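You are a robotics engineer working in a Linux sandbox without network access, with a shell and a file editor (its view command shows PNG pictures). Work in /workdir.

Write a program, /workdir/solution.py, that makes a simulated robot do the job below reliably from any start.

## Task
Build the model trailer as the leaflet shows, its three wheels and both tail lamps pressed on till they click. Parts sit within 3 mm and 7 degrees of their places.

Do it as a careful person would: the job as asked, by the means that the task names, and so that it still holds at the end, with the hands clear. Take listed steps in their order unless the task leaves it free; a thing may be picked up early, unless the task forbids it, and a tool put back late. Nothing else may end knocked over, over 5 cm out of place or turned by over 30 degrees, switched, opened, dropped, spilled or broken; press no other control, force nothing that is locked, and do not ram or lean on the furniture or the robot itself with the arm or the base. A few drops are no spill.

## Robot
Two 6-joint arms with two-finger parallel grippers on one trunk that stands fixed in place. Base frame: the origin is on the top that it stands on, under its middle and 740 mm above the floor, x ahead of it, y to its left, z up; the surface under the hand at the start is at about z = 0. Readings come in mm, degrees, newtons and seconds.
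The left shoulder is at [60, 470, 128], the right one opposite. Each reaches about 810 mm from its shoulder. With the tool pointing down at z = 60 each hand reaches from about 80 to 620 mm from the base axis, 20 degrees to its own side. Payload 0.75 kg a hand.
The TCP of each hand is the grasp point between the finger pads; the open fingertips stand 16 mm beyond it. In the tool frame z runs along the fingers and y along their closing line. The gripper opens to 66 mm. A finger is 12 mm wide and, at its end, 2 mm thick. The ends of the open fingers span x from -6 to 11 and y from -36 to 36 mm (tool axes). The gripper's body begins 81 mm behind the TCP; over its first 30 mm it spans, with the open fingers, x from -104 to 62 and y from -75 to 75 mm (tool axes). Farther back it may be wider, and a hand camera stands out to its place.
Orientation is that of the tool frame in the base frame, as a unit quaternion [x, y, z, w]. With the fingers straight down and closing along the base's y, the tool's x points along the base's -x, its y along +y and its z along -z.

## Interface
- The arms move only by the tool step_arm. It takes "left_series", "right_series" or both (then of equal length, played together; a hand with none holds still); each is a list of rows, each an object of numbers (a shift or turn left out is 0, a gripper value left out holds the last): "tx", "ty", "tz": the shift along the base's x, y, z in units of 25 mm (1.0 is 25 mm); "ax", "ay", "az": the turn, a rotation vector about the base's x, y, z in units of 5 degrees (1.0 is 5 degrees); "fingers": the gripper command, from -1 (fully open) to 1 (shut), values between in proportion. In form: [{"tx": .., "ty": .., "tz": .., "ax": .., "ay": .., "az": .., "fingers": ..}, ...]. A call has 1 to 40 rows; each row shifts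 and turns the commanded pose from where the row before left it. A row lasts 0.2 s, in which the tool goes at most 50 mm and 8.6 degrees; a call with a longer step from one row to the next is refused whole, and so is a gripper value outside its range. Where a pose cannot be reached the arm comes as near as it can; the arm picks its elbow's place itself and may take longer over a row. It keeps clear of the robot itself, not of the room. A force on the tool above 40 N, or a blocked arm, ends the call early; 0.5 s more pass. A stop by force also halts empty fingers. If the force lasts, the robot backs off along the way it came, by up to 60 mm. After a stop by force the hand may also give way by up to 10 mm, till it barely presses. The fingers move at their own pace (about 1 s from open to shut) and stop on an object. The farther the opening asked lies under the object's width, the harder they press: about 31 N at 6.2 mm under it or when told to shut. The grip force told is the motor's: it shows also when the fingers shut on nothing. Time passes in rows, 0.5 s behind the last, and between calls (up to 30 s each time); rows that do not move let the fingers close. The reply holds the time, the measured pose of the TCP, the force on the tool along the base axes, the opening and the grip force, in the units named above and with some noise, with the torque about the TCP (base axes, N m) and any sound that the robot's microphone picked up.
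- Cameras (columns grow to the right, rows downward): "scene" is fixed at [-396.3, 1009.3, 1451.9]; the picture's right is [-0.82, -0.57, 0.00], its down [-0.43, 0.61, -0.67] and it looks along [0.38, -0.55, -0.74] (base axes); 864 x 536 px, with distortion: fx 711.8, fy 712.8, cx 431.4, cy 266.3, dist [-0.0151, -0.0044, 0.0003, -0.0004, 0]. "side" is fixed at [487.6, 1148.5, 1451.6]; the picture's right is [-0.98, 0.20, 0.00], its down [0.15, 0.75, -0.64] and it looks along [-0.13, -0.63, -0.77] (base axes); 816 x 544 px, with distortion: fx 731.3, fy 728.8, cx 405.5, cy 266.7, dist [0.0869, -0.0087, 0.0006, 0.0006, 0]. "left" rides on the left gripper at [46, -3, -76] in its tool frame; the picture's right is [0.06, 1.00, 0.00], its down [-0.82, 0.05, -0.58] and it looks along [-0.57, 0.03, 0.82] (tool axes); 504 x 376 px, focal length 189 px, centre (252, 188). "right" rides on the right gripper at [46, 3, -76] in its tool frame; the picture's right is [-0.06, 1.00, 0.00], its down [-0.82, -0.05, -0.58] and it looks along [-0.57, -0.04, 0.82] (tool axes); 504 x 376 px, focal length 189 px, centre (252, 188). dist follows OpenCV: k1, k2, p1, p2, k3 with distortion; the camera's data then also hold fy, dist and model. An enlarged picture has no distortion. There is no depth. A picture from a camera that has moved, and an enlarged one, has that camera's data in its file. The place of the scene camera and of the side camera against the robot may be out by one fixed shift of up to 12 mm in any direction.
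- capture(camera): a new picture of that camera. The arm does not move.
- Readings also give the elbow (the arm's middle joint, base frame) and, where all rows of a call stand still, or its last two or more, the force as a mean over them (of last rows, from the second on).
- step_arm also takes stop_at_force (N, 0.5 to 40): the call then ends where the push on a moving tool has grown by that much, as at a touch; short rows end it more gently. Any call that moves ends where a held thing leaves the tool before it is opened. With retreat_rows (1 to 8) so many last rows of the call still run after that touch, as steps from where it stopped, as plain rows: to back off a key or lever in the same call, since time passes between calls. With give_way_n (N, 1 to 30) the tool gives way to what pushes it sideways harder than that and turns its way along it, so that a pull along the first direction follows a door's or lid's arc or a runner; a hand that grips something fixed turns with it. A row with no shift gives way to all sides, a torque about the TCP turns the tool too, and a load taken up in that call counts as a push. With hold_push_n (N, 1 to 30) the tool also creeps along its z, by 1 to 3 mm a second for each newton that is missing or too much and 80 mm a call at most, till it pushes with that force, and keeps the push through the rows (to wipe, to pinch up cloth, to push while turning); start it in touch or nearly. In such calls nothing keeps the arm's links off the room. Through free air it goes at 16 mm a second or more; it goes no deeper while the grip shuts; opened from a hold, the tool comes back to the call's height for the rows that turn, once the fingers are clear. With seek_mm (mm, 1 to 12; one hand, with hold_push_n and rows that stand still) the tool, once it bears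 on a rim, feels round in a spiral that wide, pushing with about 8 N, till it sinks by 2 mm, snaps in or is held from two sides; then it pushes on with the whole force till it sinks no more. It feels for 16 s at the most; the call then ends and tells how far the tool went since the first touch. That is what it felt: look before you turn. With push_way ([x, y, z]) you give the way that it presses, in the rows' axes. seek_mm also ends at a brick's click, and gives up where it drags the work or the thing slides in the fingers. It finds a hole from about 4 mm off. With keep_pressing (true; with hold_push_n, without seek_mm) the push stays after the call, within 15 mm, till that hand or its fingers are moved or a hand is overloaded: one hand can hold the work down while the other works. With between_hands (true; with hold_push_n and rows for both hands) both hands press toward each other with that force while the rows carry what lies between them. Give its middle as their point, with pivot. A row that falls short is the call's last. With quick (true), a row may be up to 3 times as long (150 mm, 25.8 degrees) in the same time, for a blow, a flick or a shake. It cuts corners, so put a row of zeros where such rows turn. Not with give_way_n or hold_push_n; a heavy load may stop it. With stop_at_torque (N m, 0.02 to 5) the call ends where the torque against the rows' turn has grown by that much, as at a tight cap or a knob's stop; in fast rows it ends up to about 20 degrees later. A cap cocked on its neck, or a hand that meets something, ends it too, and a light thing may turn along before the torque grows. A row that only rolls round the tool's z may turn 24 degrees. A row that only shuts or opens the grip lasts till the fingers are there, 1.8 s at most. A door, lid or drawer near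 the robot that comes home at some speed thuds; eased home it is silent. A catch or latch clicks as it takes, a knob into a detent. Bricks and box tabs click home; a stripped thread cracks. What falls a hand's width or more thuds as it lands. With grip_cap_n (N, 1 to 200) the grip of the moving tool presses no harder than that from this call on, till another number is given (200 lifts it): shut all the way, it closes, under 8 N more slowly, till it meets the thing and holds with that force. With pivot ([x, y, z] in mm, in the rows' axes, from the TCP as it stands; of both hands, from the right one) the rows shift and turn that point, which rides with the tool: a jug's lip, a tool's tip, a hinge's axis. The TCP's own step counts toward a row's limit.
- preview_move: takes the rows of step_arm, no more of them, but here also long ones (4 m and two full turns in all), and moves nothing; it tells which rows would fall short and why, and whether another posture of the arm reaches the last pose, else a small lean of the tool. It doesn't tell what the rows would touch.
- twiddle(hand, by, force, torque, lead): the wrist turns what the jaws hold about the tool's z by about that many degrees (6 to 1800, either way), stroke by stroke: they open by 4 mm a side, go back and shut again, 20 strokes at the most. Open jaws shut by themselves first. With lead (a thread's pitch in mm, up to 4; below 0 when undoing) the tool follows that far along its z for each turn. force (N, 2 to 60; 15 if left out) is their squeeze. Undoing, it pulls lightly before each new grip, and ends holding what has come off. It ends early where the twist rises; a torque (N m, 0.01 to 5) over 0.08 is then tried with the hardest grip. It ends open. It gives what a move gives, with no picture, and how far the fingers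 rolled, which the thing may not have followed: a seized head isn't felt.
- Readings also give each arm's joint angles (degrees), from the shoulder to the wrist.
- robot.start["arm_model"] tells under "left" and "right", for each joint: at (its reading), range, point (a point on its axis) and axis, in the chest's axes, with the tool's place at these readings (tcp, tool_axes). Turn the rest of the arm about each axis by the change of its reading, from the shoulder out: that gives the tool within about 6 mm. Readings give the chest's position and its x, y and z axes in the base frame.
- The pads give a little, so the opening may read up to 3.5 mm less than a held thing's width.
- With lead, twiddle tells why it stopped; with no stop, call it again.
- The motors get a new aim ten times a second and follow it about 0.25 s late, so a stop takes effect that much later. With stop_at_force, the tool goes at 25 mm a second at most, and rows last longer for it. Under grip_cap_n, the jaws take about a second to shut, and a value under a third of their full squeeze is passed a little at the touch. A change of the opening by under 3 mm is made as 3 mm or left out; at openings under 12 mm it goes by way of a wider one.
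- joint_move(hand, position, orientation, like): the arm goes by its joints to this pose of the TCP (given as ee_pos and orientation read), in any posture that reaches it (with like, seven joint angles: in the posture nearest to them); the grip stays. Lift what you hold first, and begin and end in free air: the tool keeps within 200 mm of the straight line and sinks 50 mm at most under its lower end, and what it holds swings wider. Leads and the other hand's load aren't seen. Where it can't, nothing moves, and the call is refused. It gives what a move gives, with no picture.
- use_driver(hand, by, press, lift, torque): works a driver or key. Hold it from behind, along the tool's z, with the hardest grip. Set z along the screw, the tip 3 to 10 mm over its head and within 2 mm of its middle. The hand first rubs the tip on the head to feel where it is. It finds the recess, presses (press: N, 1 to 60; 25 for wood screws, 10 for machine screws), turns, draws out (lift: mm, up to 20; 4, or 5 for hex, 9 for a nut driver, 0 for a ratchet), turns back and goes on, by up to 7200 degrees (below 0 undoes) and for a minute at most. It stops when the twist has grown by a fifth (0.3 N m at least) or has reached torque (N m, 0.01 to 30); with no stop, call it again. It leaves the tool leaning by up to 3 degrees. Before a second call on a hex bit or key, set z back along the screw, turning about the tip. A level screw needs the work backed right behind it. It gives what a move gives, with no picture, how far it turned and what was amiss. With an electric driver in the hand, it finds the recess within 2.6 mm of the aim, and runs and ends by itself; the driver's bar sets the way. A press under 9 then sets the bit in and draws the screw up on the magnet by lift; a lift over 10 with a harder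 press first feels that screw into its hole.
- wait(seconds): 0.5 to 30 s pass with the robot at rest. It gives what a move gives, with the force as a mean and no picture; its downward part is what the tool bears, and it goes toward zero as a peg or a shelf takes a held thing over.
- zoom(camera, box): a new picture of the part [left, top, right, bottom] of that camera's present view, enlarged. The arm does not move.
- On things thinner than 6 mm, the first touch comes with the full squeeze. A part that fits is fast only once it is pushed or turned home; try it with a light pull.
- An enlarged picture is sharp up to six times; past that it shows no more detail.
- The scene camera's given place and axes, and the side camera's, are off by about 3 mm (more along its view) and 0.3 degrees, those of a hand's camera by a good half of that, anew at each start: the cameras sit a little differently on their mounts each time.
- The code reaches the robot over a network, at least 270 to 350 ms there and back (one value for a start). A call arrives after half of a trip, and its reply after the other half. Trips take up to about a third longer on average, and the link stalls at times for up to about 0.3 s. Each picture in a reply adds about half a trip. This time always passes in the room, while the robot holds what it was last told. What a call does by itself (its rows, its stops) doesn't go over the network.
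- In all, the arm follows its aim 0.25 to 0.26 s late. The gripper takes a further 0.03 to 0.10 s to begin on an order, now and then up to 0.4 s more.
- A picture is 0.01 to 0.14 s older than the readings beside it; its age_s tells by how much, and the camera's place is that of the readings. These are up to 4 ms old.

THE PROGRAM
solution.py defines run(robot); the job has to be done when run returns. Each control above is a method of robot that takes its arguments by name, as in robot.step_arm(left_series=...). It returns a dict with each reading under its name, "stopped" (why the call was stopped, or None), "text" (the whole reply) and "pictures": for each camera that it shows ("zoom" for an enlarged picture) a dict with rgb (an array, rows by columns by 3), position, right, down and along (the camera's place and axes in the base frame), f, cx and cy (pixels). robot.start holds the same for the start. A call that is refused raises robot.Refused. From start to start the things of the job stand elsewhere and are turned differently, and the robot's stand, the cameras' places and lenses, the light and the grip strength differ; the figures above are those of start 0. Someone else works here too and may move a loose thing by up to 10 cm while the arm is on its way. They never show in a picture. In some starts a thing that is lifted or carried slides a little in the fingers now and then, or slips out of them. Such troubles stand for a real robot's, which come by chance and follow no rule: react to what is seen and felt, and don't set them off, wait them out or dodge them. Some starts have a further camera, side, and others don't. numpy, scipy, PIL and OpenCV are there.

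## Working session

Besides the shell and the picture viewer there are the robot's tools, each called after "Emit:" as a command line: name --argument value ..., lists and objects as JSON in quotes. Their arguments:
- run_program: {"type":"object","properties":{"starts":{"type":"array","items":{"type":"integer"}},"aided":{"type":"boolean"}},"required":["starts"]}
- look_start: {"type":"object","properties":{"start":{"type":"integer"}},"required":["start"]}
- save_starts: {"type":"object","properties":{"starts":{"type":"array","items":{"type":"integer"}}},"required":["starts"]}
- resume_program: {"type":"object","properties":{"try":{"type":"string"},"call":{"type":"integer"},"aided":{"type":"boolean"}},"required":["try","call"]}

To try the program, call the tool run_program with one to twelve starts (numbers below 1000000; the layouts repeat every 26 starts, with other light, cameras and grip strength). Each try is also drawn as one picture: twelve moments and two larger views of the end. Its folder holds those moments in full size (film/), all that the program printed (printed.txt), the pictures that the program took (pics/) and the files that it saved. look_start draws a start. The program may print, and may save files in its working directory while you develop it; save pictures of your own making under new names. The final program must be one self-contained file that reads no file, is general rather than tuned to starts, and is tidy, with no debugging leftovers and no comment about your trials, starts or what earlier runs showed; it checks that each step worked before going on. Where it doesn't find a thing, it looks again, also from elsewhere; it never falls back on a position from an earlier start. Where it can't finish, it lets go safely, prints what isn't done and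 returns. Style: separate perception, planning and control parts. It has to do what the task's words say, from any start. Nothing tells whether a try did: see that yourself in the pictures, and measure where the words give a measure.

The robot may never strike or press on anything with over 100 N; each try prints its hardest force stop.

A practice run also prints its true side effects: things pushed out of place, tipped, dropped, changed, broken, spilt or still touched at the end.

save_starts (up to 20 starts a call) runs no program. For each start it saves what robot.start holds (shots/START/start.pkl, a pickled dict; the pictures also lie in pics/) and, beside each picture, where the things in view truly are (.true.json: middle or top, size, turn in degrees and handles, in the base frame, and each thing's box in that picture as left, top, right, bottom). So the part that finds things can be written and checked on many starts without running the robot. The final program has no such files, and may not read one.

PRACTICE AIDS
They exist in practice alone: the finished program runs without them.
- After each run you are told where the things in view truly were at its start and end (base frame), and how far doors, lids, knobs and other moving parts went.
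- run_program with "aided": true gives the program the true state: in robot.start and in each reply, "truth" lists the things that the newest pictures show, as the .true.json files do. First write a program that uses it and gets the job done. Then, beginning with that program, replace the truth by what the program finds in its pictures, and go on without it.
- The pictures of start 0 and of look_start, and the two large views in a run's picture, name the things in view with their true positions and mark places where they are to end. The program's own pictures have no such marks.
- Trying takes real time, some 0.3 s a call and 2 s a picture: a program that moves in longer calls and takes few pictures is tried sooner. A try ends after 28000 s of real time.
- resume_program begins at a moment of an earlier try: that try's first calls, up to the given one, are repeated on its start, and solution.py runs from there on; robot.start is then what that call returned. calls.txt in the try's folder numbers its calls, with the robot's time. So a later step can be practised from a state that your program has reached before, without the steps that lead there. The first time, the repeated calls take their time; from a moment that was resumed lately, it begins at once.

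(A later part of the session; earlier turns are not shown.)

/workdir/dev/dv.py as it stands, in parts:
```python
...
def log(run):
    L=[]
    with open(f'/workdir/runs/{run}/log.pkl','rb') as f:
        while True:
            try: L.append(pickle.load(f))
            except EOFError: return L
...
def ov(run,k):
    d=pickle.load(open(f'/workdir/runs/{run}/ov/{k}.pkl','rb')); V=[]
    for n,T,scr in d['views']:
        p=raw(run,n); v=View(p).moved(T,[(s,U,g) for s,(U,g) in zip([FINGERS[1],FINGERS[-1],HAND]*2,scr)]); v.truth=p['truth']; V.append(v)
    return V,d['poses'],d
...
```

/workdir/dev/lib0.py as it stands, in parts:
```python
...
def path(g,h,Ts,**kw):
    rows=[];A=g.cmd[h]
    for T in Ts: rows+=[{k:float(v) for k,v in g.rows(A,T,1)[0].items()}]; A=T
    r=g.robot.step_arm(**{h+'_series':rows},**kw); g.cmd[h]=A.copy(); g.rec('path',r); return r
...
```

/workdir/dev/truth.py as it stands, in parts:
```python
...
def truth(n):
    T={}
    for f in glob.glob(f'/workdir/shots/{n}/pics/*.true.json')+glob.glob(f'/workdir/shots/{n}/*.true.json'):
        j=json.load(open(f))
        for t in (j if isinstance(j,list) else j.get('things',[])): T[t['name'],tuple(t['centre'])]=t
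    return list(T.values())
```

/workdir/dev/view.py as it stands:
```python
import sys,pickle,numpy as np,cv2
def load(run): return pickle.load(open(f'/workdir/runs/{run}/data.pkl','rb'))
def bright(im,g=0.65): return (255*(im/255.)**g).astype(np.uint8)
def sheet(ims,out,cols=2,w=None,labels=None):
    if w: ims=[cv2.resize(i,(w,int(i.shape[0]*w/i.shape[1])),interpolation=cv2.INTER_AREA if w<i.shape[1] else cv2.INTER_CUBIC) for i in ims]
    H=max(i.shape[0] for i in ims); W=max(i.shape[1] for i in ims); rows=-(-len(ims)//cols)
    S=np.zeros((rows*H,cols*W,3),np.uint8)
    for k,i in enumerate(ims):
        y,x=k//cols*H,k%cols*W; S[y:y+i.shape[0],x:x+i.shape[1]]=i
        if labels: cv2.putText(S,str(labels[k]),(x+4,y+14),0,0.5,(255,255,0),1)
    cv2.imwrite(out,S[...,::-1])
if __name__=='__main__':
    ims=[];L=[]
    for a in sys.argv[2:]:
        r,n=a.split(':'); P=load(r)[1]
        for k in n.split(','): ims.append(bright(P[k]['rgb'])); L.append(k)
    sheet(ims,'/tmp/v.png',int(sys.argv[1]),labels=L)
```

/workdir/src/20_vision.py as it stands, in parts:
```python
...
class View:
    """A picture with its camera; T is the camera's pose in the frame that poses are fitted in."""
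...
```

```bash
cd /workdir; cat /tmp/xf.py /tmp/x2.py dev/hooks.py dev/dv.py dev/show.py dev/o.sh dev/mk.sh dev/sub.py dev/truth.py
```

```text
def start_no(): return int(_os.getcwd().split('start')[-1].split('_')[0])
def find_by_truth(b):
    import sys; sys.path.insert(0,'/workdir/dev'); from truth import truth
    tr=truth(start_no()%26)
    for arm in b.rig.arms[::-1]:
        g=shift(270,300*arm.side,0)@DOWN@shift(z=-300)@rot_y(14)@shift(*-arm.calibration.mount[:3,3])
        b.go(arm,g); v=look(arm,apply(arm.tool@arm.calibration.mount,[(-60,-95,100),(60,-10,100)])); trace('survey',view=v)
        for kind in KINDS:
            if kind is LAMP: spots=[(p,None) for p,_ in blob_places(kind,v)] if arm.side<0 else []
            else: spots=[(np.array(t['centre'],float),rot_z(t['yaw']) if kind.plain else None) for t in tr if _NAMES[kind.name] in t['name'] and t['centre'][1]*arm.side>0]
            for p,lie in spots:
                z=look(arm,p+grid(kind.radius+12,kind.radius+12)); s,f=identify(kind,z,p,lie)
                trace('found',kind.name,s,apply(f.T,kind.middle)-p,f.T[2,:3],view=z,items=[(kind.shape,f.T)])
                if s>0.5 or kind is not LAMP: b.loose.append(Part(kind,f.T))
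def simple_place(b,arm,seat,S):
    def goal(ch,out): return ch@seat.T@S@shift(z=out)@inv(arm.held.T)
    b.go(arm,shift(z=35)@goal(b.chassis,seat.depth+8))
    b.track_chassis(arm.other)
    b.check(arm,arm.line(goal(b.chassis,seat.depth+8),step=7))
    for k in range(4):
        ch=b.gauge(arm,seat)
        b.check(arm,arm.line(goal(ch,seat.depth+3),goal(ch,max(seat.depth-8,-1)),step=2.5))
        trace('down',difference(goal(ch,0),arm.tool),arm.force)
        ch=b.gauge(arm,seat); off=b.offset(seat,inv(ch)@arm.tool@arm.held.T)
        if off[2]<seat.depth-2.5: break
        b.check(arm,arm.line(goal(ch,seat.depth+8),step=4))
    if seat.clicks:
        for push in (8,14,20,26):
            c=b.rig.clicks; t=arm.tool
            r=b.rig.call('step_arm',**{arm.name+'_series':[{}]*8},hold_push_n=push,push_way=[0,0,-1]); arm.aim=arm.command(arm.q,np.zeros(6))
            trace('push',push,difference(t,arm.tool),arm.force,arm.gap)
            if b.rig.clicks>c: break
        arm.set_aim(arm.aim)
    else: b.check(arm,arm.line(goal(ch,-2),step=4))
    ch=b.gauge(arm,seat)
    w=arm.held.grasp.width; T=arm.tool@arm.held.T; arm.held=None; arm.grip(w+6)
    b.check(arm,arm.line(arm.tool@shift(z=-35),step=6)); arm.grip(OPEN)
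    v=look(arm,np.vstack([apply(T,seat.kind.points),T[:3,3]+grid(40,40)]))
    f=fit_shape(b.trailer,ch,[v],certainty((5,5,.7),(.2,.2,3)),3,[(seat.kind.shape,T,1.5)])
    g=fit_shape(seat.kind.shape,f.T@seat.T,[v],certainty(2,3),2.5,[(b.trailer,f.T,0)])
    trace('PLACED',seat.name,f.support,g.support,b.offset(seat,inv(f.T)@g.T),view=v,items=[(b.trailer,f.T),(seat.kind.shape,g.T)])
    b.trailer.add(seat.kind.shape,seat.T,False)
def do(b,seat,place=simple_place):
    parts=[p for p in b.loose if p.kind is seat.kind]
    part=min(parts,key=lambda p:abs(p.middle[1])); arm=b.rig.left if part.middle[1]>0 else b.rig.right
    try:
        b.watch(arm.other,apply(b.chassis,seat.T[:3,3]))
        grasp,A,S=b.plan(arm,part,seat); part.T=part.T@A
        trace('=== plan',seat.name,grasp.T[:3,2],grasp.width)
        b.pick(arm,part,grasp); checkpoint(b,'holding '+seat.name)
        place(b,arm,seat,S)
    except Trouble as e:
        trace('TROUBLE',e); arm.held=None; arm.grip(OPEN); arm.line(shift(z=40)@arm.tool)
def start_no(): return int(_os.getcwd().split('start')[-1].split('_')[0])
def find_by_truth(b):
    import sys; sys.path.insert(0,'/workdir/dev'); from truth import truth
    tr=truth(start_no()%26)
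    for arm in b.rig.arms[::-1]:
        g=shift(270,300*arm.side,0)@DOWN@shift(z=-300)@rot_y(14)@shift(*-arm.calibration.mount[:3,3])
        b.go(arm,g); v=look(arm,apply(arm.tool@arm.calibration.mount,[(-60,-95,100),(60,-10,100)])); trace('survey',view=v)
        for kind in KINDS:
            if kind is LAMP: spots=[(p,None) for p,_ in blob_places(kind,v)] if arm.side<0 else []
            else: spots=[(np.array(t['centre'],float),rot_z(t['yaw']) if kind.plain else None) for t in tr if _NAMES[kind.name] in t['name'] and t['centre'][1]*arm.side>0]
            for p,lie in spots:
                z=look(arm,p+grid(kind.radius+12,kind.radius+12)); s,f=identify(kind,z,p,lie)
                trace('found',kind.name,s,apply(f.T,kind.middle)-p,f.T[2,:3],view=z,items=[(kind.shape,f.T)])
                if s>0.5 or kind is not LAMP: b.loose.append(Part(kind,f.T))
def simple_place(b,arm,seat,S):
    def goal(ch,out): return ch@seat.T@S@shift(z=out)@inv(arm.held.T)
    b.go(arm,shift(z=35)@goal(b.chassis,seat.depth+8))
    b.track_chassis(arm.other)
    b.check(arm,arm.line(goal(b.chassis,seat.depth+8),step=7))
    for k in range(4):
        ch=b.gauge(arm,seat)
        b.check(arm,arm.line(goal(ch,seat.depth+3),goal(ch,max(seat.depth-8,-1)),step=2.5))
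        trace('down',difference(goal(ch,0),arm.tool),arm.force)
        ch=b.gauge(arm,seat); off=b.offset(seat,inv(ch)@arm.tool@arm.held.T)
        if off[2]<seat.depth-2.5: break
        b.check(arm,arm.line(goal(ch,seat.depth+8),step=4))
    if seat.clicks:
        for push in (8,14,20,26):
            c=b.rig.clicks; t=arm.tool
            r=b.rig.call('step_arm',**{arm.name+'_series':[{}]*8},hold_push_n=push,push_way=[0,0,-1]); arm.aim=arm.command(arm.q,np.zeros(6))
            trace('push',push,difference(t,arm.tool),arm.force,arm.gap)
            if b.rig.clicks>c: break
        arm.set_aim(arm.aim)
    else: b.check(arm,arm.line(goal(ch,-2),step=4))
    ch=b.gauge(arm,seat)
    w=arm.held.grasp.width; T=arm.tool@arm.held.T; arm.held=None; arm.grip(w+6)
    b.check(arm,arm.line(arm.tool@shift(z=-35),step=6)); arm.grip(OPEN)
    v=look(arm,np.vstack([apply(T,seat.kind.points),T[:3,3]+grid(40,40)]))
    f=fit_shape(b.trailer,ch,[v],certainty((5,5,.7),(.2,.2,3)),3,[(seat.kind.shape,T,1.5)])
    g=fit_shape(seat.kind.shape,f.T@seat.T,[v],certainty(2,3),2.5,[(b.trailer,f.T,0)])
    trace('PLACED',seat.name,f.support,g.support,b.offset(seat,inv(f.T)@g.T),view=v,items=[(b.trailer,f.T),(seat.kind.shape,g.T)])
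    b.trailer.add(seat.kind.shape,seat.T,False)
def do(b,seat,place=simple_place):
    parts=[p for p in b.loose if p.kind is seat.kind]
    part=min(parts,key=lambda p:abs(p.middle[1])); arm=b.rig.left if part.middle[1]>0 else b.rig.right
    try:
        b.watch(arm.other,apply(b.chassis,seat.T[:3,3]))
        grasp,A,S=b.plan(arm,part,seat); part.T=part.T@A
        trace('=== plan',seat.name,grasp.T[:3,2],grasp.width)
        b.pick(arm,part,grasp); checkpoint(b,'holding '+seat.name)
        place(b,arm,seat,S)
    except Trouble as e:
        trace('TROUBLE',e); arm.held=None; arm.grip(OPEN); arm.line(shift(z=40)@arm.tool)
def run(robot):
    b=Builder(robot); b.calibrate_arms(); find_by_truth(b); checkpoint(b,'found')
    for k in (2,4,6,7,9,10,11,13,15,16):
        try: do(b,LEAFLET[k])
        except Exception: trace(_tb.format_exc())
# development hooks: appended to the sources for practice runs only
import os as _os, pickle as _pickle, time as _time, traceback as _tb
np.set_printoptions(precision=2,suppress=True,linewidth=220)
_S=dict(n=0,t=0.,pic=0,t0=_time.time(),truth={},k=0)
def _fmt(a):
    if isinstance(a,(float,np.floating)): return f'{a:.2f}'
    return str(a)
def trace(*a,view=None,items=(),views=(),dump=None):
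    tag=''
    vs=([view] if view is not None else [])+list(views)
    if vs or dump is not None:
        _os.makedirs('ov',exist_ok=True); _S['k']+=1; tag=f" [ov{_S['k']}]"
    if vs:
        ims=[]
        for v in vs:
            im=(255*(v.rgb/255.)**0.65).astype(np.uint8)
            for shape,T in items:
                o=Outline(shape,T,v,[(s,U,0.) for s,U in items if U is not T])
                if len(o.places)==0: continue
                o.measure(T,4); e,t=o.match(T,1.0)
                for p,w in zip(o.origin,t): cv2.circle(im,(int(p[0]*16),int(p[1]*16)),12,(0,255,0) if w>0.5 else (255,0,0),-1,cv2.LINE_AA,4)
            ims.append(cv2.resize(im,(504,376)))
        cv2.imwrite(f"ov/{_S['k']}.jpg",np.hstack(ims)[...,::-1])
    if vs or dump is not None:
        _pickle.dump(dict(a=[_fmt(x) for x in a],views=[(v.pic,v.T,[(U,g) for s,U,g in v.screens[:6]]) for v in vs],poses=[T for s,T in items],dump=dump),open(f"ov/{_S['k']}.pkl",'wb'))
    open('out.txt','a').write(f"#{_S['n']} {_S['t']:.0f}s "+' '.join(_fmt(x) for x in a)+tag+'\n')
_call=Rig.call
def _logged(self,tool,**kw):
    _S['n']+=1
    try: r=_call(self,tool,**kw)
    except Trouble as e: trace('REFUSED',e); raise
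    _S['t']=r.get('time',_S['t'])
    for t in r.get('truth') or []: _S['truth'].setdefault(t['name'],{})[_S['n']]=_S['truth'].get(t['name'],{}).get(_S['n'],[])+[t]
    for p in (r.get('pictures') or {}).values():
        _S['pic']+=1; _os.makedirs('raw',exist_ok=True); p['pic']=_S['pic']
        q=dict(p); q['rgb']=cv2.imencode('.png',np.asarray(p['rgb']))[1]; q['truth']=r.get('truth'); _pickle.dump(q,open(f"raw/{_S['pic']}.pkl",'wb'))
    extra=[l for l in r['text'].split('\n') if not l.startswith(('time','left_','right_','chest','taken','truth','left joints','right joints','stopped in','stops so'))]
    if (extra or r['stopped']) and tool not in('zoom','capture'): trace('TEXT',r['stopped'],' | '.join(extra)[:400])
    if 'left_ee_pos' in r:
        with open('log.pkl','ab') as f: _pickle.dump((_S['n'],tool,kw,{k:v for k,v in r.items() if k not in('pictures','truth','text')}),f)
    return r
Rig.call=_logged
_vinit=View.__init__
def _vi(self,p): _vinit(self,p); self.pic=p.get('pic')
View.__init__=_vi
def snap(b,point,half=110,cam='side',name='snap'):
    v=View(b.rig.robot.start['pictures'][cam]) if cam in b.rig.robot.start.get('pictures',{}) else _S['fixed'][cam]
    c=v.project(point); h=half*v.f/norm(v.T[:3,3]-point)
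    r=b.rig.call('zoom',camera=cam,box=[c[0]-1.34*h,c[1]-h,c[0]+1.34*h,c[1]+h]); trace(name,view=View(r['pictures']['zoom']))
def record(*a):
    with open('moves.pkl','ab') as f: _pickle.dump((_S['n'],)+a,f)
class _P(_pickle.Pickler):
    def persistent_id(self,o):
        if isinstance(o,Kind): return ('kind',o.name)
        if isinstance(o,Seat) and o in LEAFLET: return ('seat',o.name)
        if isinstance(o,type) and o.__name__ in globals() and globals()[o.__name__] is o and o.__module__==__name__: return ('class',o.__name__)
        if o is _S.get('robot'): return ('robot','')
class _U(_pickle.Unpickler):
    def persistent_load(self,p):
        if p[0]=='kind': return [k for k in globals().values() if isinstance(k,Kind) and k.name==p[1]][0]
        if p[0]=='seat': return [k for k in LEAFLET if k.name==p[1]][0]
        return globals()[p[1]] if p[0]=='class' else _S.get('robot')
def checkpoint(b,name):
    _S['robot']=b.rig.robot; _os.makedirs('cp',exist_ok=True)
    _S.setdefault('fixed',{c:View(p) for c,p in b.rig.robot.start.get('pictures',{}).items() if c in('side','scene')})
    for v in list(_S['fixed'].values())+[a.lens for a in b.rig.arms]: v.rgb=v.smooth=v.tones=None
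    with open(f"cp/{_S['n']}.pkl",'wb') as f: _P(f).dump((b,{k:_S[k] for k in('n','t','fixed','truth')}))
    trace('CHECKPOINT',name)
def restore(robot,run,n):
    _S['robot']=robot
    b,s=_U(open(f'/workdir/runs/{run}/cp/{n}.pkl','rb')).load(); _S.update(s); return b
_NAMES={'wheel':'trailer wheel','mudguard':'trailer mudguard','tool chest':'model tool chest','jerry can':'jerry can','gas bottle':'model gas bottle','long board':'long side board','short board':'short end board','roof rack':'roof rack','tent case':'roof tent case'}
import os
os.environ['OMP_NUM_THREADS']=os.environ['OPENBLAS_NUM_THREADS']='1'
import sys,glob,pickle,time,pickle as _pickle; sys.path.insert(0,'/workdir/dev')
for _f in sorted(glob.glob('/workdir/src/*.py')): exec(compile(open(_f).read(),_f,'exec'))
from view import load,bright,sheet
np.set_printoptions(precision=2,suppress=True,linewidth=200)
def draw(view,items,scale=1,screens=(),im=None):
    if im is None:
        im=bright(view.rgb).copy()
        if scale!=1: im=cv2.resize(im,None,fx=scale,fy=scale,interpolation=cv2.INTER_CUBIC)
    for shape,T in items:
        o=Outline(shape,T,view,[s for s in screens if s[0] is not shape])
        if len(o.places)==0: continue
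        o.measure(T,4); e,t=o.match(T,1.0)
        for p,w in zip((o.origin+0.5)*scale-0.5,t):
            cv2.circle(im,(int(p[0]*16),int(p[1]*16)),16,(0,255,0) if w>0.5 else (255,0,0),-1,cv2.LINE_AA,4)
    return im
def readpose(r,h): return pose(Rotation.from_quat(r[h+'_orientation']).as_matrix(),r[h+'_ee_pos'])
def truth_chassis(truth):
    t=[t for t in truth if 'chassis' in t['name']][0]
    return shift(*t['centre'][:2])@rot_z(t['yaw'])@shift(57)
def bundle(build,g,free,obs,rounds=(2.,1.2,0.8,0.5,0.35,0.3,0.3),prior=certainty(20,5),psig=1.):
    """obs: list of [T,views,screens]; refines parameters g[free] and the poses"""
    g=dict(g)
    for mm in rounds:
        S=build(g); D=[]
        for k in free:
            for e in(1e-3,-1e-3):
                S2=build({**g,k:g[k]+e})
                if S2.edges.shape==S.edges.shape: break
            D.append(((S2.edges[:,:3]-S.edges[:,:3])/e,(S2.edges[:,12]-S.edges[:,12])/e))
        DP=np.array([d[0] for d in D]); DR=np.array([d[1] for d in D])
        H=np.eye(len(free))/psig**2; b=np.zeros(len(free))
        for ob in obs:
            pr=ob[3] if len(ob)>3 else prior
            f=fit_shape(S,ob[0],ob[1],pr,0.6,ob[2],anchor=ob[4] if len(ob)>4 else None); T=ob[0]=f.T
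            A=np.zeros((6+len(free),)*2); a=np.zeros(6+len(free)); A[:6,:6]=pr
            if len(ob)>4: a[:6]=pr@difference(T,ob[4])
            for o in f.outlines:
                sc=o.view.f/np.median((apply(T,o.places)-o.view.T[:3,3])@o.view.T[:3,2]); sp=max(0.7,mm*0.6*sc)
                o.measure(T,2.2*sp+1); e,t=o.match(T,sp); J=o.slopes(T); pl=J[:,:3]@T[:3,:3]
                Jp=((DP[:,o.rows]+DR[:,o.rows,None]*o.out)*pl).sum(2).T
                J=np.hstack([J,Jp]); W=J.T*(t*o.weights/(2*sp)**2); A+=W@J; a+=W@e
            K=np.linalg.solve(A[:6,:6],np.c_[A[:6,6:],a[:6]])
            H+=A[6:,6:]-A[6:,:6]@K[:,:-1]; b+=a[6:]-A[6:,:6]@K[:,-1]
        d=np.linalg.solve(H,b)
        for k,x in zip(free,d): g[k]+=x
    sd=np.sqrt(np.diag(np.linalg.inv(H)))
    print(', '.join(f'{k}={g[k]:.2f}'+('?' if s>0.15 else '') for k,s in zip(free,sd)))
    return g
def log(run):
    L=[]
    with open(f'/workdir/runs/{run}/log.pkl','rb') as f:
        while True:
            try: L.append(pickle.load(f))
            except EOFError: return L
def raw(run,n):
    p=pickle.load(open(f'/workdir/runs/{run}/raw/{n}.pkl','rb')); p['rgb']=cv2.imdecode(p['rgb'],1); return p
def ov(run,k):
    d=pickle.load(open(f'/workdir/runs/{run}/ov/{k}.pkl','rb')); V=[]
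    for n,T,scr in d['views']:
        p=raw(run,n); v=View(p).moved(T,[(s,U,g) for s,(U,g) in zip([FINGERS[1],FINGERS[-1],HAND]*2,scr)]); v.truth=p['truth']; V.append(v)
    return V,d['poses'],d
exec(open("/workdir/dev/hooks.py").read().split("def record")[1].split("\n",2)[2]); _S={}
def trace(*a,**k): pass
def record(*a): pass
SH={'left':np.array([60,470,128.]),'right':np.array([60,-470,128.])}
def moves(run):
    L=[]
    with open(f'/workdir/runs/{run}/moves.pkl','rb') as f:
        while True:
            try: L.append(pickle.load(f))
            except EOFError: return L
import sys,os,glob,cv2,numpy as np
sys.path.insert(0,'/workdir/dev'); from view import sheet
if os.path.exists('/tmp/v.png'): os.remove('/tmp/v.png')
ims=[];L=[]
for a in sys.argv[1:]:
    r,n=a.split(':'); a,b=r.split('_'); d=f'/workdir/runs/{int(a):03d}_start{b}'
    d=glob.glob(d)[0] if glob.glob(d) else glob.glob(f'/workdir/runs/{int(a):03d}_*')[0]
    for k in n.split(','):
        ks=range(int(k.split('-')[0]),int(k.split('-')[-1])+1)
        for k in ks:
            im=cv2.imread(f'{d}/ov/{k}.jpg')
            if im is None: continue
            for x in range(0,im.shape[1],504): ims.append(im[:,x:x+504,::-1]); L.append(f'{r}:{k}')
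n=len(ims); cols=n if n<=3 else 2 if n==4 else 3 if n<=9 else 4
sheet(ims,'/tmp/v.png',cols,w=None if cols<4 else 420,labels=L)
#!/bin/bash
# o.sh run start [grep pattern] [width]
grep -v "joints allow\|CHECKPOINT" /workdir/runs/$(printf %03d $1)_start$2*/out.txt | grep -E "${3:-.}" | sed -E 's/ +/ /g; s/\[ /[/g; s/ \]/]/g; s/([^0-9])0\./\1./g' | cut -c1-${4:-170}
#!/bin/bash
# usage: mk.sh [experiment file]  -> solution.py with dev hooks
cd /workdir; { echo "import os; os.environ['OMP_NUM_THREADS']=os.environ['OPENBLAS_NUM_THREADS']='1'"; cat src/*.py dev/hooks.py $1; } > solution.py; python -c "import solution"
def sub(f,a,b):
    import glob; f=glob.glob(f'/workdir/src/{f}*')[0] if '/' not in f else f
    s=open(f).read(); assert s.count(a)>=1,(f,a); assert s.count(a)==1,('many',f,a); open(f,'w').write(s.replace(a,b,1))
def cut(f,a,b,new):
    import glob; f=glob.glob(f'/workdir/src/{f}*')[0] if '/' not in f else f
    s=open(f).read(); i=s.index(a); j=s.index(b,i+1) if b else len(s); open(f,'w').write(s[:i]+new+s[j:])
import json,glob
def truth(n):
    T={}
    for f in glob.glob(f'/workdir/shots/{n}/pics/*.true.json')+glob.glob(f'/workdir/shots/{n}/*.true.json'):
        j=json.load(open(f))
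        for t in (j if isinstance(j,list) else j.get('things',[])): T[t['name'],tuple(t['centre'])]=t
    return list(T.values())
```

View /workdir/start0/pics/000_side.png

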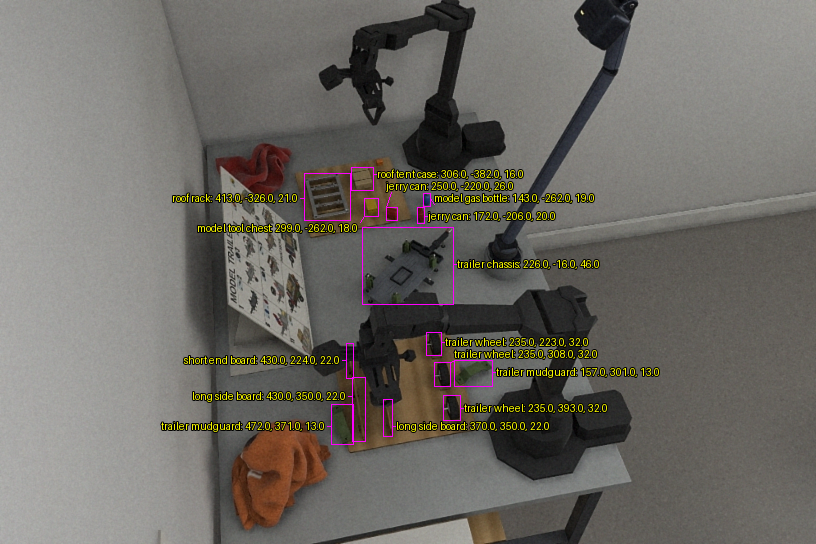

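```bash
cd /workdir; ls pics start0 start0/pics shots/0 shots/0/pics runs/010_start6 | head -80; python - <<'E'
import sys; sys.path.insert(0,'dev')
from truth import truth
for t in truth(0): print({k:v for k,v in t.items() if k!='box'})
E
```

```text
pics:

runs/010_start6:
calls.txt
cp
film
film.png
log.pkl
moves.pkl
out.txt
ov
pics
printed.txt
raw
solution.py

shots/0:
pics
start.pkl

shots/0/pics:
000_left.json
000_left.png
000_left.true.json
000_right.json
000_right.png
000_right.true.json
000_scene.json
000_scene.png
000_scene.true.json
000_side.json
000_side.png
000_side.true.json

start0:
pics

start0/pics:
000_left.json
000_left.png
000_right.json
000_right.png
000_scene.json
000_scene.png
000_side.json
000_side.png
{'name': 'trailer chassis', 'centre': [226.0, -16.0, 46.0], 'size': [306.0, 148.0, 91.0], 'yaw': 41.0, 'tilt': 0, 'foot_top_z': [0.0, 91.0]}
{'name': 'trailer mudguard', 'centre': [472.0, 371.0, 13.0], 'size': [92.0, 24.0, 18.0], 'yaw': 97.0, 'tilt': 15, 'foot_top_z': [0.0, 27.0]}
{'name': 'long side board', 'centre': [370.0, 350.0, 22.0], 'size': [139.0, 4.0, 32.0], 'yaw': -90.0, 'tilt': 0, 'foot_top_z': [6.0, 38.0]}
{'name': 'short end board', 'centre': [370.0, 224.0, 22.0], 'size': [75.0, 4.0, 32.0], 'yaw': -90.0, 'tilt': 0, 'foot_top_z': [6.0, 38.0]}
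{'name': 'jerry can', 'centre': [250.0, -220.0, 26.0], 'size': [14.0, 29.0, 39.0], 'yaw': -125.0, 'tilt': 0, 'foot_top_z': [6.0, 45.0]}
{'name': 'trailer mudguard', 'centre': [157.0, 301.0, 13.0], 'size': [92.0, 24.0, 18.0], 'yaw': 22.0, 'tilt': 4, 'foot_top_z': [0.0, 25.0]}
{'name': 'long side board', 'centre': [430.0, 350.0, 22.0], 'size': [139.0, 4.0, 32.0], 'yaw': -90.0, 'tilt': 0, 'foot_top_z': [6.0, 38.0]}
{'name': 'short end board', 'centre': [430.0, 224.0, 22.0], 'size': [75.0, 4.0, 32.0], 'yaw': -90.0, 'tilt': 0, 'foot_top_z': [6.0, 38.0]}
{'name': 'jerry can', 'centre': [172.0, -206.0, 20.0], 'size': [14.0, 29.0, 39.0], 'yaw': -178.0, 'tilt': 0, 'foot_top_z': [0.0, 39.0]}
{'name': 'model gas bottle', 'centre': [143.0, -262.0, 19.0], 'size': [20.0, 20.0, 38.0], 'yaw': 160.0, 'tilt': 0, 'foot_top_z': [0.0, 38.0]}
{'name': 'model tool chest', 'centre': [299.0, -262.0, 18.0], 'size': [44.0, 28.0, 24.0], 'yaw': -87.0, 'tilt': 0, 'foot_top_z': [6.0, 30.0]}
{'name': 'roof rack', 'centre': [413.0, -326.0, 21.0], 'size': [162.0, 98.0, 13.0], 'yaw': -87.0, 'tilt': 0, 'foot_top_z': [14.0, 27.0]}
{'name': 'roof tent case', 'centre': [306.0, -382.0, 16.0], 'size': [70.0, 50.0, 20.0], 'yaw': -87.0, 'tilt': 0, 'foot_top_z': [6.0, 26.0]}
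{'name': 'trailer wheel', 'centre': [235.0, 393.0, 32.0], 'size': [52.0, 52.0, 31.0], 'yaw': -90.0, 'tilt': 90, 'foot_top_z': [4.0, 59.0]}
{'name': 'trailer wheel', 'centre': [235.0, 308.0, 32.0], 'size': [52.0, 52.0, 31.0], 'yaw': -90.0, 'tilt': 90, 'foot_top_z': [4.0, 59.0]}
{'name': 'trailer wheel', 'centre': [235.0, 223.0, 32.0], 'size': [52.0, 52.0, 31.0], 'yaw': -90.0, 'tilt': 90, 'foot_top_z': [4.0, 59.0]}
```

```bash
cd /workdir; ls runs; ls /tmp/*.png | head -40; ls runs/010_start6/film; du -sh runs; df -h /workdir | tail -1
```

```text
002_start0
003_start0
004_start19
004_start3
004_start4
004_start8
005_start3
006_start3
007_start4
008_start15
008_start4
008_start7
009_start12
009_start14
009_start3
010_start16
010_start6
010_start7
011_start16
012_start16
013_start16
013_start5
013_start9
014_start16
014_start5
014_start9
/tmp/m0.png
/tmp/m1.png
/tmp/v.png
/tmp/v2.png
00_0s.png
01_30s.png
02_53s.png
03_87s.png
04_110s.png
05_140s.png
06_170s.png
07_222s.png
08_281s.png
09_351s.png
10_415s.png
11_501s.png
887M	runs
/dev/vda        252G  2.4G   79G   3% /
```

View /workdir/runs/010_start7/film.png

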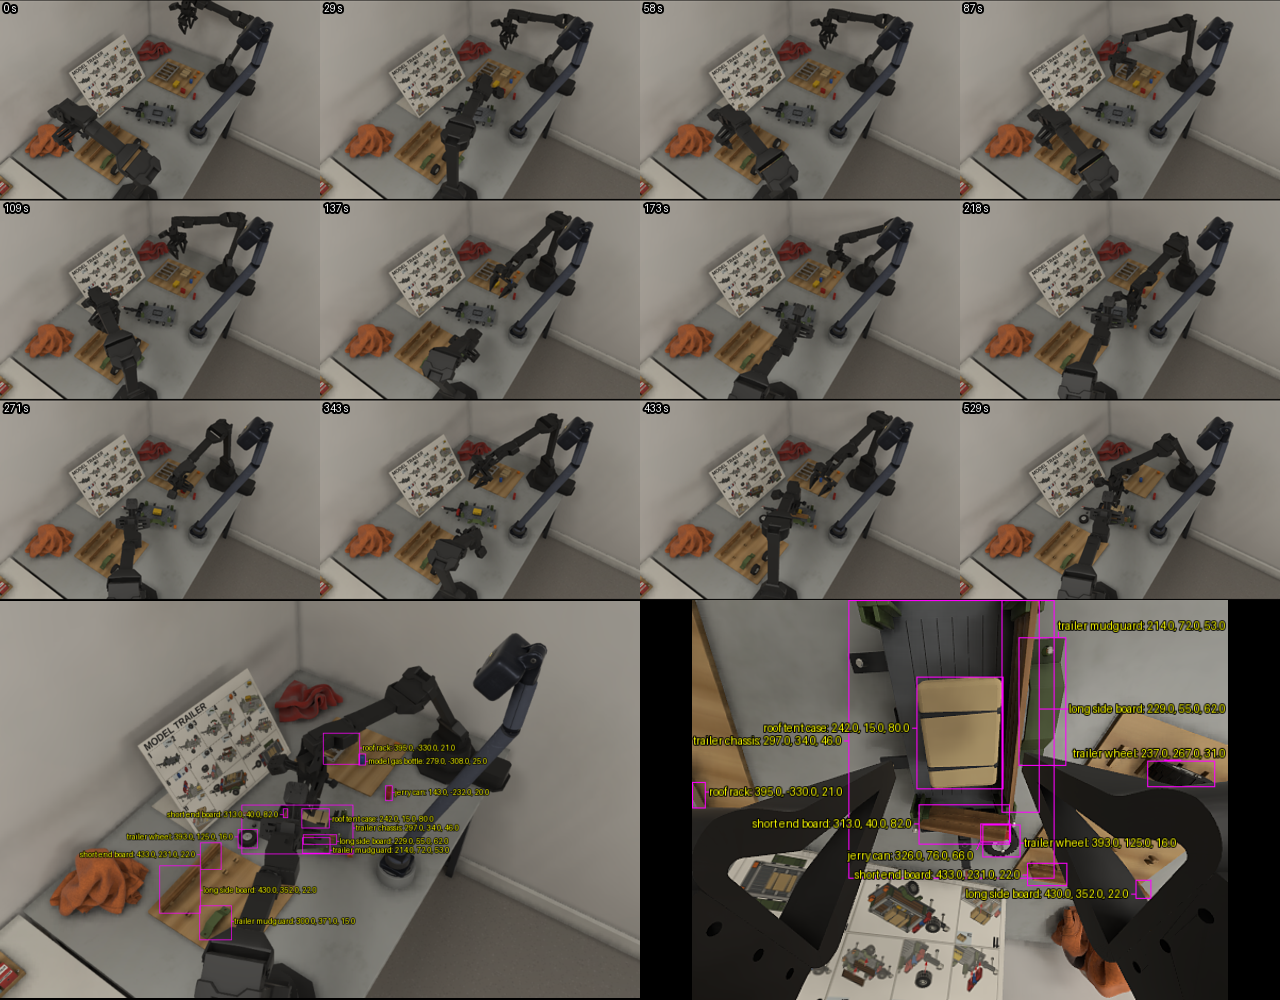

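```bash
cd /workdir; dev/o.sh 10 7 "found|plan|pick|gripped|gauge|inhand|PLACED|TROUBLE" 150 | head -90
```

```text
#43 98s found tail lamp .84 [2.33 3.34 9.68] [. . 1.] [ov15]
#44 98s found tail lamp .83 [2.26 4.83 9.75] [. . 1.] [ov16]
#45 98s found tool chest .92 [-1.61 .76 .84] [. . 1.] [ov17]
#46 98s found jerry can .72 [-1.64 .89 -.15] [. -. 1.] [ov18]
#47 98s found jerry can .80 [.57 -.01 5.75] [. -. 1.] [ov19]
#48 98s found gas bottle .87 [-1.88 .87 -.01] [-. . 1.] [ov20]
#49 98s found roof rack .87 [-1.77 .86 -.47] [-. -. 1.] [ov21]
#50 98s found tent case .84 [-1.81 .79 .68] [. -. 1.] [ov22]
#53 109s found wheel .53 [-1.43 4.58 -5.91] [1. -. -.] [ov24]
#54 109s found wheel .67 [-2.16 1.41 -10.8] [1. . -.01] [ov25]
#55 109s found wheel .65 [-2.46 -2.89 -12.08] [1. . -.01] [ov26]
#56 109s found mudguard .91 [-.05 1.62 .22] [. . 1.] [ov27]
#57 109s found mudguard .52 [-.07 1.43 1.25] [.01 -.2 .98] [ov28]
#58 109s found long board .89 [.28 1.3 .01] [. . 1.] [ov29]
#59 109s found long board .91 [.14 1.35 .97] [-. . 1.] [ov30]
#60 109s found short board .73 [2.45 .34 -6.] [-. . 1.] [ov31]
#61 109s found short board .90 [.15 1.01 .42] [. -. 1.] [ov32]
#62 123s === plan left mudguard [.26 . -.97] 24
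#64 128s pick mudguard .97 [.17 -.46 -.38 -.49 -4.64 -.61] [ov33]
#68 135s gripped 22.70 24 miss [.63 -2.34 -3.22 .53 .04 .2] moved [.09 .2 -.5 -.13 -.12 .29]
#74 148s gauge [.91 .9 .86] chassis [-.01 .07 -.01] cams [-.27 .32 .05 -.07 .04 .14] 
 inhand [-1.85 -1.37 -.09 4.58 .02 1.18] mono [.02 .07 -.11 .47 .21 .01] off [-2.88 .75 21.25 4.62 .64 -.27] [ov35]
#77 152s gauge [.91 .88 .82] chassis [-.02 -.07 .01] cams [-.36 .59 .12 -.07 .05 .05] 
 inhand [. -.13 -.2 .6 .02 .2] mono [. .08 -.32 .34 .11 .01] off [-.31 -.25 5.18 .54 .59 -.15] [ov36]
#80 155s gauge [.92 .89 .85] chassis [-.08 .42 -.18] cams [-.4 .23 .08 -.04 .06 .07] 
 inhand [.03 -. .05 .08 .04 -.] mono [.03 .05 -.21 .23 .07 -.01] off [-.39 -.15 2.55 .37 .78 -.08] [ov37]
#84 161s PLACED left mudguard .94 .95 [-.15 -.34 -.12 -.14 -.2 .09] [ov38]
#85 169s === plan left tail lamp [.13 . -.99] 18
#87 173s pick tail lamp .59 [-1.42 3.83 -7.66 -. -. -.17] [ov39]
#91 181s gripped 17.30 18 miss [2.14 2.62 -3.78 -.74 -.39 .23] moved [-.41 -.2 -.3 .01 .17 -.07]
#97 193s gauge [.88 .77 .42] chassis [.1 .03 .01] cams [.17 .35 .07 .08 -.09 -.01] 
 inhand [-2.35 -.28 .84 -.15 -7.51 .05] mono [-3.74 -1.01 4.71 -4.93 13.42 -.06] off [-2.2 2.87 18.32 .25 7.88 -.57] [ov41]
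#100 197s gauge [.86 .68 .45] chassis [. -.14 .02] cams [.26 .24 -.25 .02 -.02 -.1] 
 inhand [-1.42 -.59 3.57 -.36 2.47 -.33] mono [-1.33 .15 2.59 -.21 -.77 -.11] off [-.47 .92 .69 -.36 -1.54 .15] [ov42]
#107 209s gauge [.86 .78 .54] chassis [-.17 .68 -.52] cams [.36 .39 -.23 -.02 .05 -.01] 
 inhand [-.92 -.8 -.16 .14 .87 .11] mono [-.44 .68 .42 .21 -.77 .36] off [-.52 -3.3 -9.51 -2.41 -1.46 .83] [ov43]
#111 216s PLACED left tail lamp .89 .56 [1.96 -2.01 1.23 -.05 1.41 -.22] [ov44]
#112 218s === plan tool chest [. . -1.] 28
#114 226s pick tool chest .93 [-.29 .55 .48 .03 . .05] [ov45]
#118 233s gripped 26.70 28 miss [1.23 .76 1.11 .21 -.32 -.37] moved [.4 .11 -.31 .08 -.08 .]
#124 244s gauge [.89 .94 .66] chassis [-.11 .03 .01] cams [.09 .34 -.2 .13 .08 .07] 
 inhand [.26 .26 1.48 -.62 .93 .77] mono [-.11 -.33 2.05 .33 -2.88 .7] off [1.25 .94 10.28 .06 -1.12 -.8] [ov47]
#127 247s gauge [.91 .92 .84] chassis [.02 .03 .] cams [.02 -.1 -.14 .11 .03 .06] 
 inhand [-.16 .08 -1.38 -.43 -1.02 -.51] mono [-.22 -.51 .66 -.22 -1.78 -.22] off [.2 -.09 .92 -.6 .82 .69] [ov48]
#130 250s gauge [.92 .87 .73] chassis [. .03 -.] cams [-.05 .02 -.07 .1 . .07] 
 inhand [-1.15 .16 .77 -.23 -3.8 .02] mono [-1.37 -.94 1.45 -1.65 1.84 .04] off [-1.5 -.85 .02 -.55 3.76 .04] [ov49]
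#134 257s PLACED tool chest .96 .93 [-. -.76 1.68 -.64 2.19 .14] [ov50]
#135 259s === plan left jerry can [.38 . -.92] 29
#137 264s pick jerry can .84 [.5 .2 -.12 -.01 . .22] [ov51]
#141 271s gripped 27.80 29 miss [1. 1.47 1.22 .27 .15 -.05] moved [.1 -.1 -.1 -.1 .06 -.1]
#147 282s gauge [.87 .92 .86] chassis [-.01 .05 -.05] cams [-.13 -.12 -.41 -.07 -.08 -.05] 
 inhand [.84 -.07 -.26 . -.59 -.03] mono [.55 .68 3.26 -.51 -.59 .] off [-.93 .74 17.34 .1 -.65 -.12] [ov53]
#150 286s gauge [.89 .9 .8] chassis [-.03 -.09 .01] cams [-.31 .33 -.48 -.1 -.1 -.06] 
 inhand [-.69 -.35 .19 -.29 -.9 .32] mono [-.21 -.11 .21 -.29 .41 .03] off [1.28 .03 .62 .24 -.65 -.27] [ov54]
#153 289s gauge [.89 .87 .81] chassis [.04 .09 .01] cams [-.22 .38 -.41 -.13 -.12 -.05] 
 inhand [-.28 -.11 -.03 .08 -.47 .16] mono [-.19 -.13 -.07 -.25 .31 .01] off [1.15 -.09 -.63 -.3 -.11 -.34] [ov55]
#157 295s PLACED left jerry can .88 .81 [.31 .89 .24 .73 -.24 -.29] [ov56]
#158 297s === plan gas bottle [.26 . -.97] 20
#161 310s pick gas bottle .11 [-1.22 -.1 -.01 -. -. .45] [ov57]
#165 318s gripped .00 20 miss [.44 1.21 .49 .25 -.05 .14] moved [-.2 -.2 -.2 . . .]
#165 318s TROUBLE the grip missed
#168 325s === plan spare wheel [.79 . -.61] 52.40
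#170 334s pick wheel .36 [-1.82 .7 6.67 -. . -4.05] [ov58]
#174 341s gripped 50.50 52.40 miss [-.08 -1.49 -3.95 -.31 -.94 .04] moved [.18 .37 -.3 -.15 -.14 .07]
#180 352s gauge [.9 .65 .59] chassis [-.04 -.02 -.07] cams [-.14 .49 .12 -.06 -.14 .02] 
 inhand [2. .51 -.7 1.35 -1.49 -1.73] mono [-1.6 -1.19 -.84 2.09 -4.07 .06] off [-1.58 -4.62 20.89 -.89 -3.26 -.02] [ov60]
#183 356s gauge [.91 .82 .77] chassis [. .01 .01] cams [-.41 .3 .09 .1 -.01 -.09] 
 inhand [4.03 -.59 -1.38 .64 .83 -.84] mono [-.73 -1.47 .46 2.12 -3.11 .14] off [-3.01 -6.29 10.45 .04 -1.08 -.] [ov61]
#186 359s gauge [.9 .8 .73] chassis [.06 -.01 .03] cams [-. .54 .24 -.13 -.11 -.01] 
 inhand [.24 -.15 -.41 .01 .07 -.02] mono [-1.46 -2.16 -.31 -.19 .22 -.02] off [-.51 -2.56 24.37 .46 -.77 .02] [ov62]
#189 364s gauge [.91 .83 .77] chassis [.01 .03 -.03] cams [-.24 .64 .49 .01 -.05 -.09] 
 inhand [.02 .05 .02 .02 .04 -.03] mono [-1.55 -2.13 -.26 -.21 .19 -.02] off [1.39 -4.62 10.4 1.18 -1.15 .08] [ov63]
#192 367s gauge [.9 .79 .72] chassis [-.08 -.22 .03] cams [.13 .78 .4 -.07 -.06 -.01] 
 inhand [-.01 -.04 .01 -.03 -.03 .03] mono [-1.66 -2.37 -.3 -.19 .25 -.03] off [-.36 -2.88 27.73 .84 -.98 -.24] [ov64]
#195 372s gauge [.91 .83 .75] chassis [-.01 .01 -.02] cams [-.3 .73 .26 .07 . -.12] 
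 inhand [-.12 .1 .22 . .1 -.01] mono [-1.44 -1.95 -.26 -.23 .12 -.02] off [-.12 -4.42 10.44 .9 -.94 .2] [ov65]
#198 375s gauge [.91 .8 .72] chassis [.02 -.11 .03] cams [.32 .92 .29 -.15 -.11 -.01] 
 inhand [.29 -.23 -.49 .01 .06 -.02] mono [-1.69 -2.65 -.32 -.27 .26 -.02] off [-.02 -3.41 24.63 .47 -.77 -.15] [ov66]
#201 379s gauge [.9 .83 .77] chassis [.02 .06 -.02] cams [-.21 .78 .33 -.01 -.08 -.06] 
 inhand [-.14 .16 .21 -.03 .01 .04] mono [-1.75 -2.43 -.31 -.2 .16 -.02] off [.77 -4.24 10.37 .93 -1.08 -.29] [ov67]
#209 393s gauge [.91 .8 .77] chassis [.06 -.04 -.16] cams [-.19 .86 .4 .07 -.03 -.08] 
 inhand [-.15 .03 .2 -.04 .48 .05] mono [-1.52 -2.19 -.16 -.22 .08 -.02] off [-2.76 2.77 10.44 5.09 -.37 .11] [ov68]
#213 399s PLACED spare wheel .82 .39 [-1.39 1.32 .25 2.44 1.21 .] [ov69]
#214 402s === plan left side board [. . -1.] 4
#216 411s pick long board .91 [-.23 1.51 .03 -. . .09] [ov70]
#220 419s gripped 2.70 4 miss [.61 .29 -.08 .09 -.16 -.21] moved [-.32 -.47 -.42 -.17 .17 -.65]
#226 428s gauge [.9 .91 .83] chassis [-.03 .02 -.01] cams [-.44 .21 -.12 .02 .14 -.01] 
 inhand [2.5 -.17 -1.24 .42 .11 .04] mono [2.79 1.1 .99 -.72 3.56 .24] off [2.28 -.78 39.66 .22 -.26 -.37] [ov72]
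#229 432s gauge [.9 .87 .75] chassis [-.01 -. -.01] cams [-.46 .15 -.12 -.03 .13 .03] 
 inhand [1.37 -.16 .03 .11 -.21 .18] mono [1.64 .56 2.44 -.64 2.41 .32] off [1.76 .26 24.75 .14 -.01 -.11] [ov73]
```

```bash
cd /workdir; python dev/show.py 10_7:15,39,41,24,58,60,47,53
```

```text
(no output)
```

View /tmp/v.png

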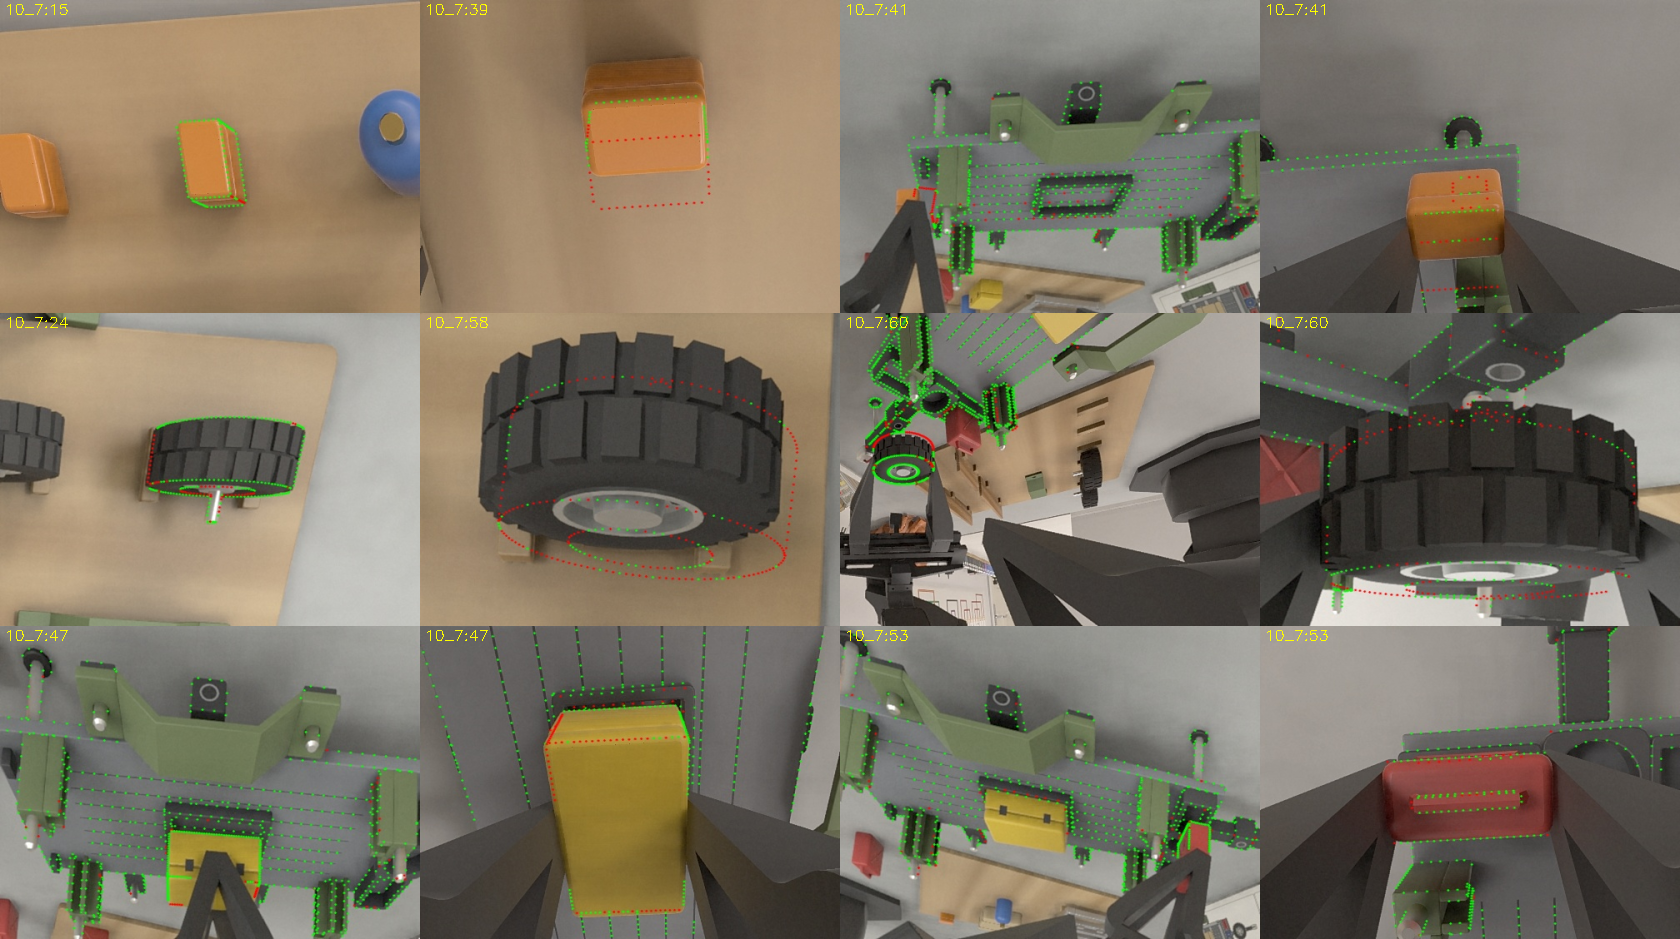

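```bash
cd /workdir; cat > /tmp/a.py <<'E'
exec(open('/workdir/dev/dv.py').read())
import re
def white(v):
    red, green, blue = cv2.split(np.log(v.smooth + 8))
    chroma = red - (green + blue) / 2 + 0.866j * (green - blue)
    light = np.exp((red + green + blue) / 3)
    bright = np.percentile(light[::4, ::4], 85)
    g=(np.abs(chroma - 0.1) < 0.2) & (light > 0.6 * bright)
    return np.array([np.median(chroma[g].real),np.median(chroma[g].imag),np.median(light[g]),g.mean()]) if g.any() else np.zeros(4)
for run in ('010_start6','010_start7','010_start16'):
    L=open(f'runs/{run}/out.txt').read()
    for h in ('left','right'):
        ks=re.findall(r'sight '+h+r'.*\[ov(\d+)\]',L)
        print(run,h,*[white(ov(run,k)[0][0])[:3] for k in ks[:5]])
for n in range(0,20,3):
    s=pickle.load(open(f'shots/{n}/start.pkl','rb'))
    print(n,*[white(View(s['pictures'][h])) for h in ('left','right')])
E
python /tmp/a.py
```

```text
010_start6 left [  0.     0.02 133.59] [ -0.     0.01 115.63] [ -0.     0.02 143.09] [ -0.     0.01 116.94] [ -0.     0.02 127.19]
010_start6 right [ -0.02   0.02 129.39] [ -0.02   0.02 125.31] [ -0.02   0.02 124.07] [ -0.02   0.02 133.08] [ -0.02   0.02 125.05]
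010_start7 left [  0.03   0.04 137.07] [  0.02   0.04 126.71] [  0.03   0.04 129.53] [  0.02   0.04 113.91] [  0.02   0.04 123.86]
010_start7 right [  0.08   0.05 119.92] [  0.08   0.05 117.12] [  0.08   0.05 118.46] [  0.08   0.05 115.3 ] [  0.08   0.05 101.45]
010_start16 left [  0.02   0.04 124.43] [  0.01   0.04 125.88] [  0.02   0.04 124.87] [  0.01   0.04 116.24] [  0.01   0.04 114.85]
010_start16 right [  0.02   0.05 114.91] [  0.02   0.04 115.79] [  0.02   0.05 115.13] [  0.02   0.05 122.73] [  0.02   0.04 109.03]
0 [  0.06   0.06 158.16   0.55] [  0.11   0.08 130.95   0.53]
3 [  0.09   0.09 164.48   0.52] [  0.1    0.07 139.71   0.51]
6 [  0.03   0.02 186.91   0.57] [  0.01   0.03 153.64   0.54]
9 [  0.06   0.05 146.41   0.56] [  0.07   0.06 139.98   0.58]
12 [  0.14   0.09 195.14   0.51] [  0.07   0.07 142.56   0.51]
15 [  0.09   0.06 153.14   0.52] [  0.09   0.06 141.15   0.48]
18 [  0.05   0.03 178.33   0.53] [ -0.01   0.02 144.55   0.53]
```

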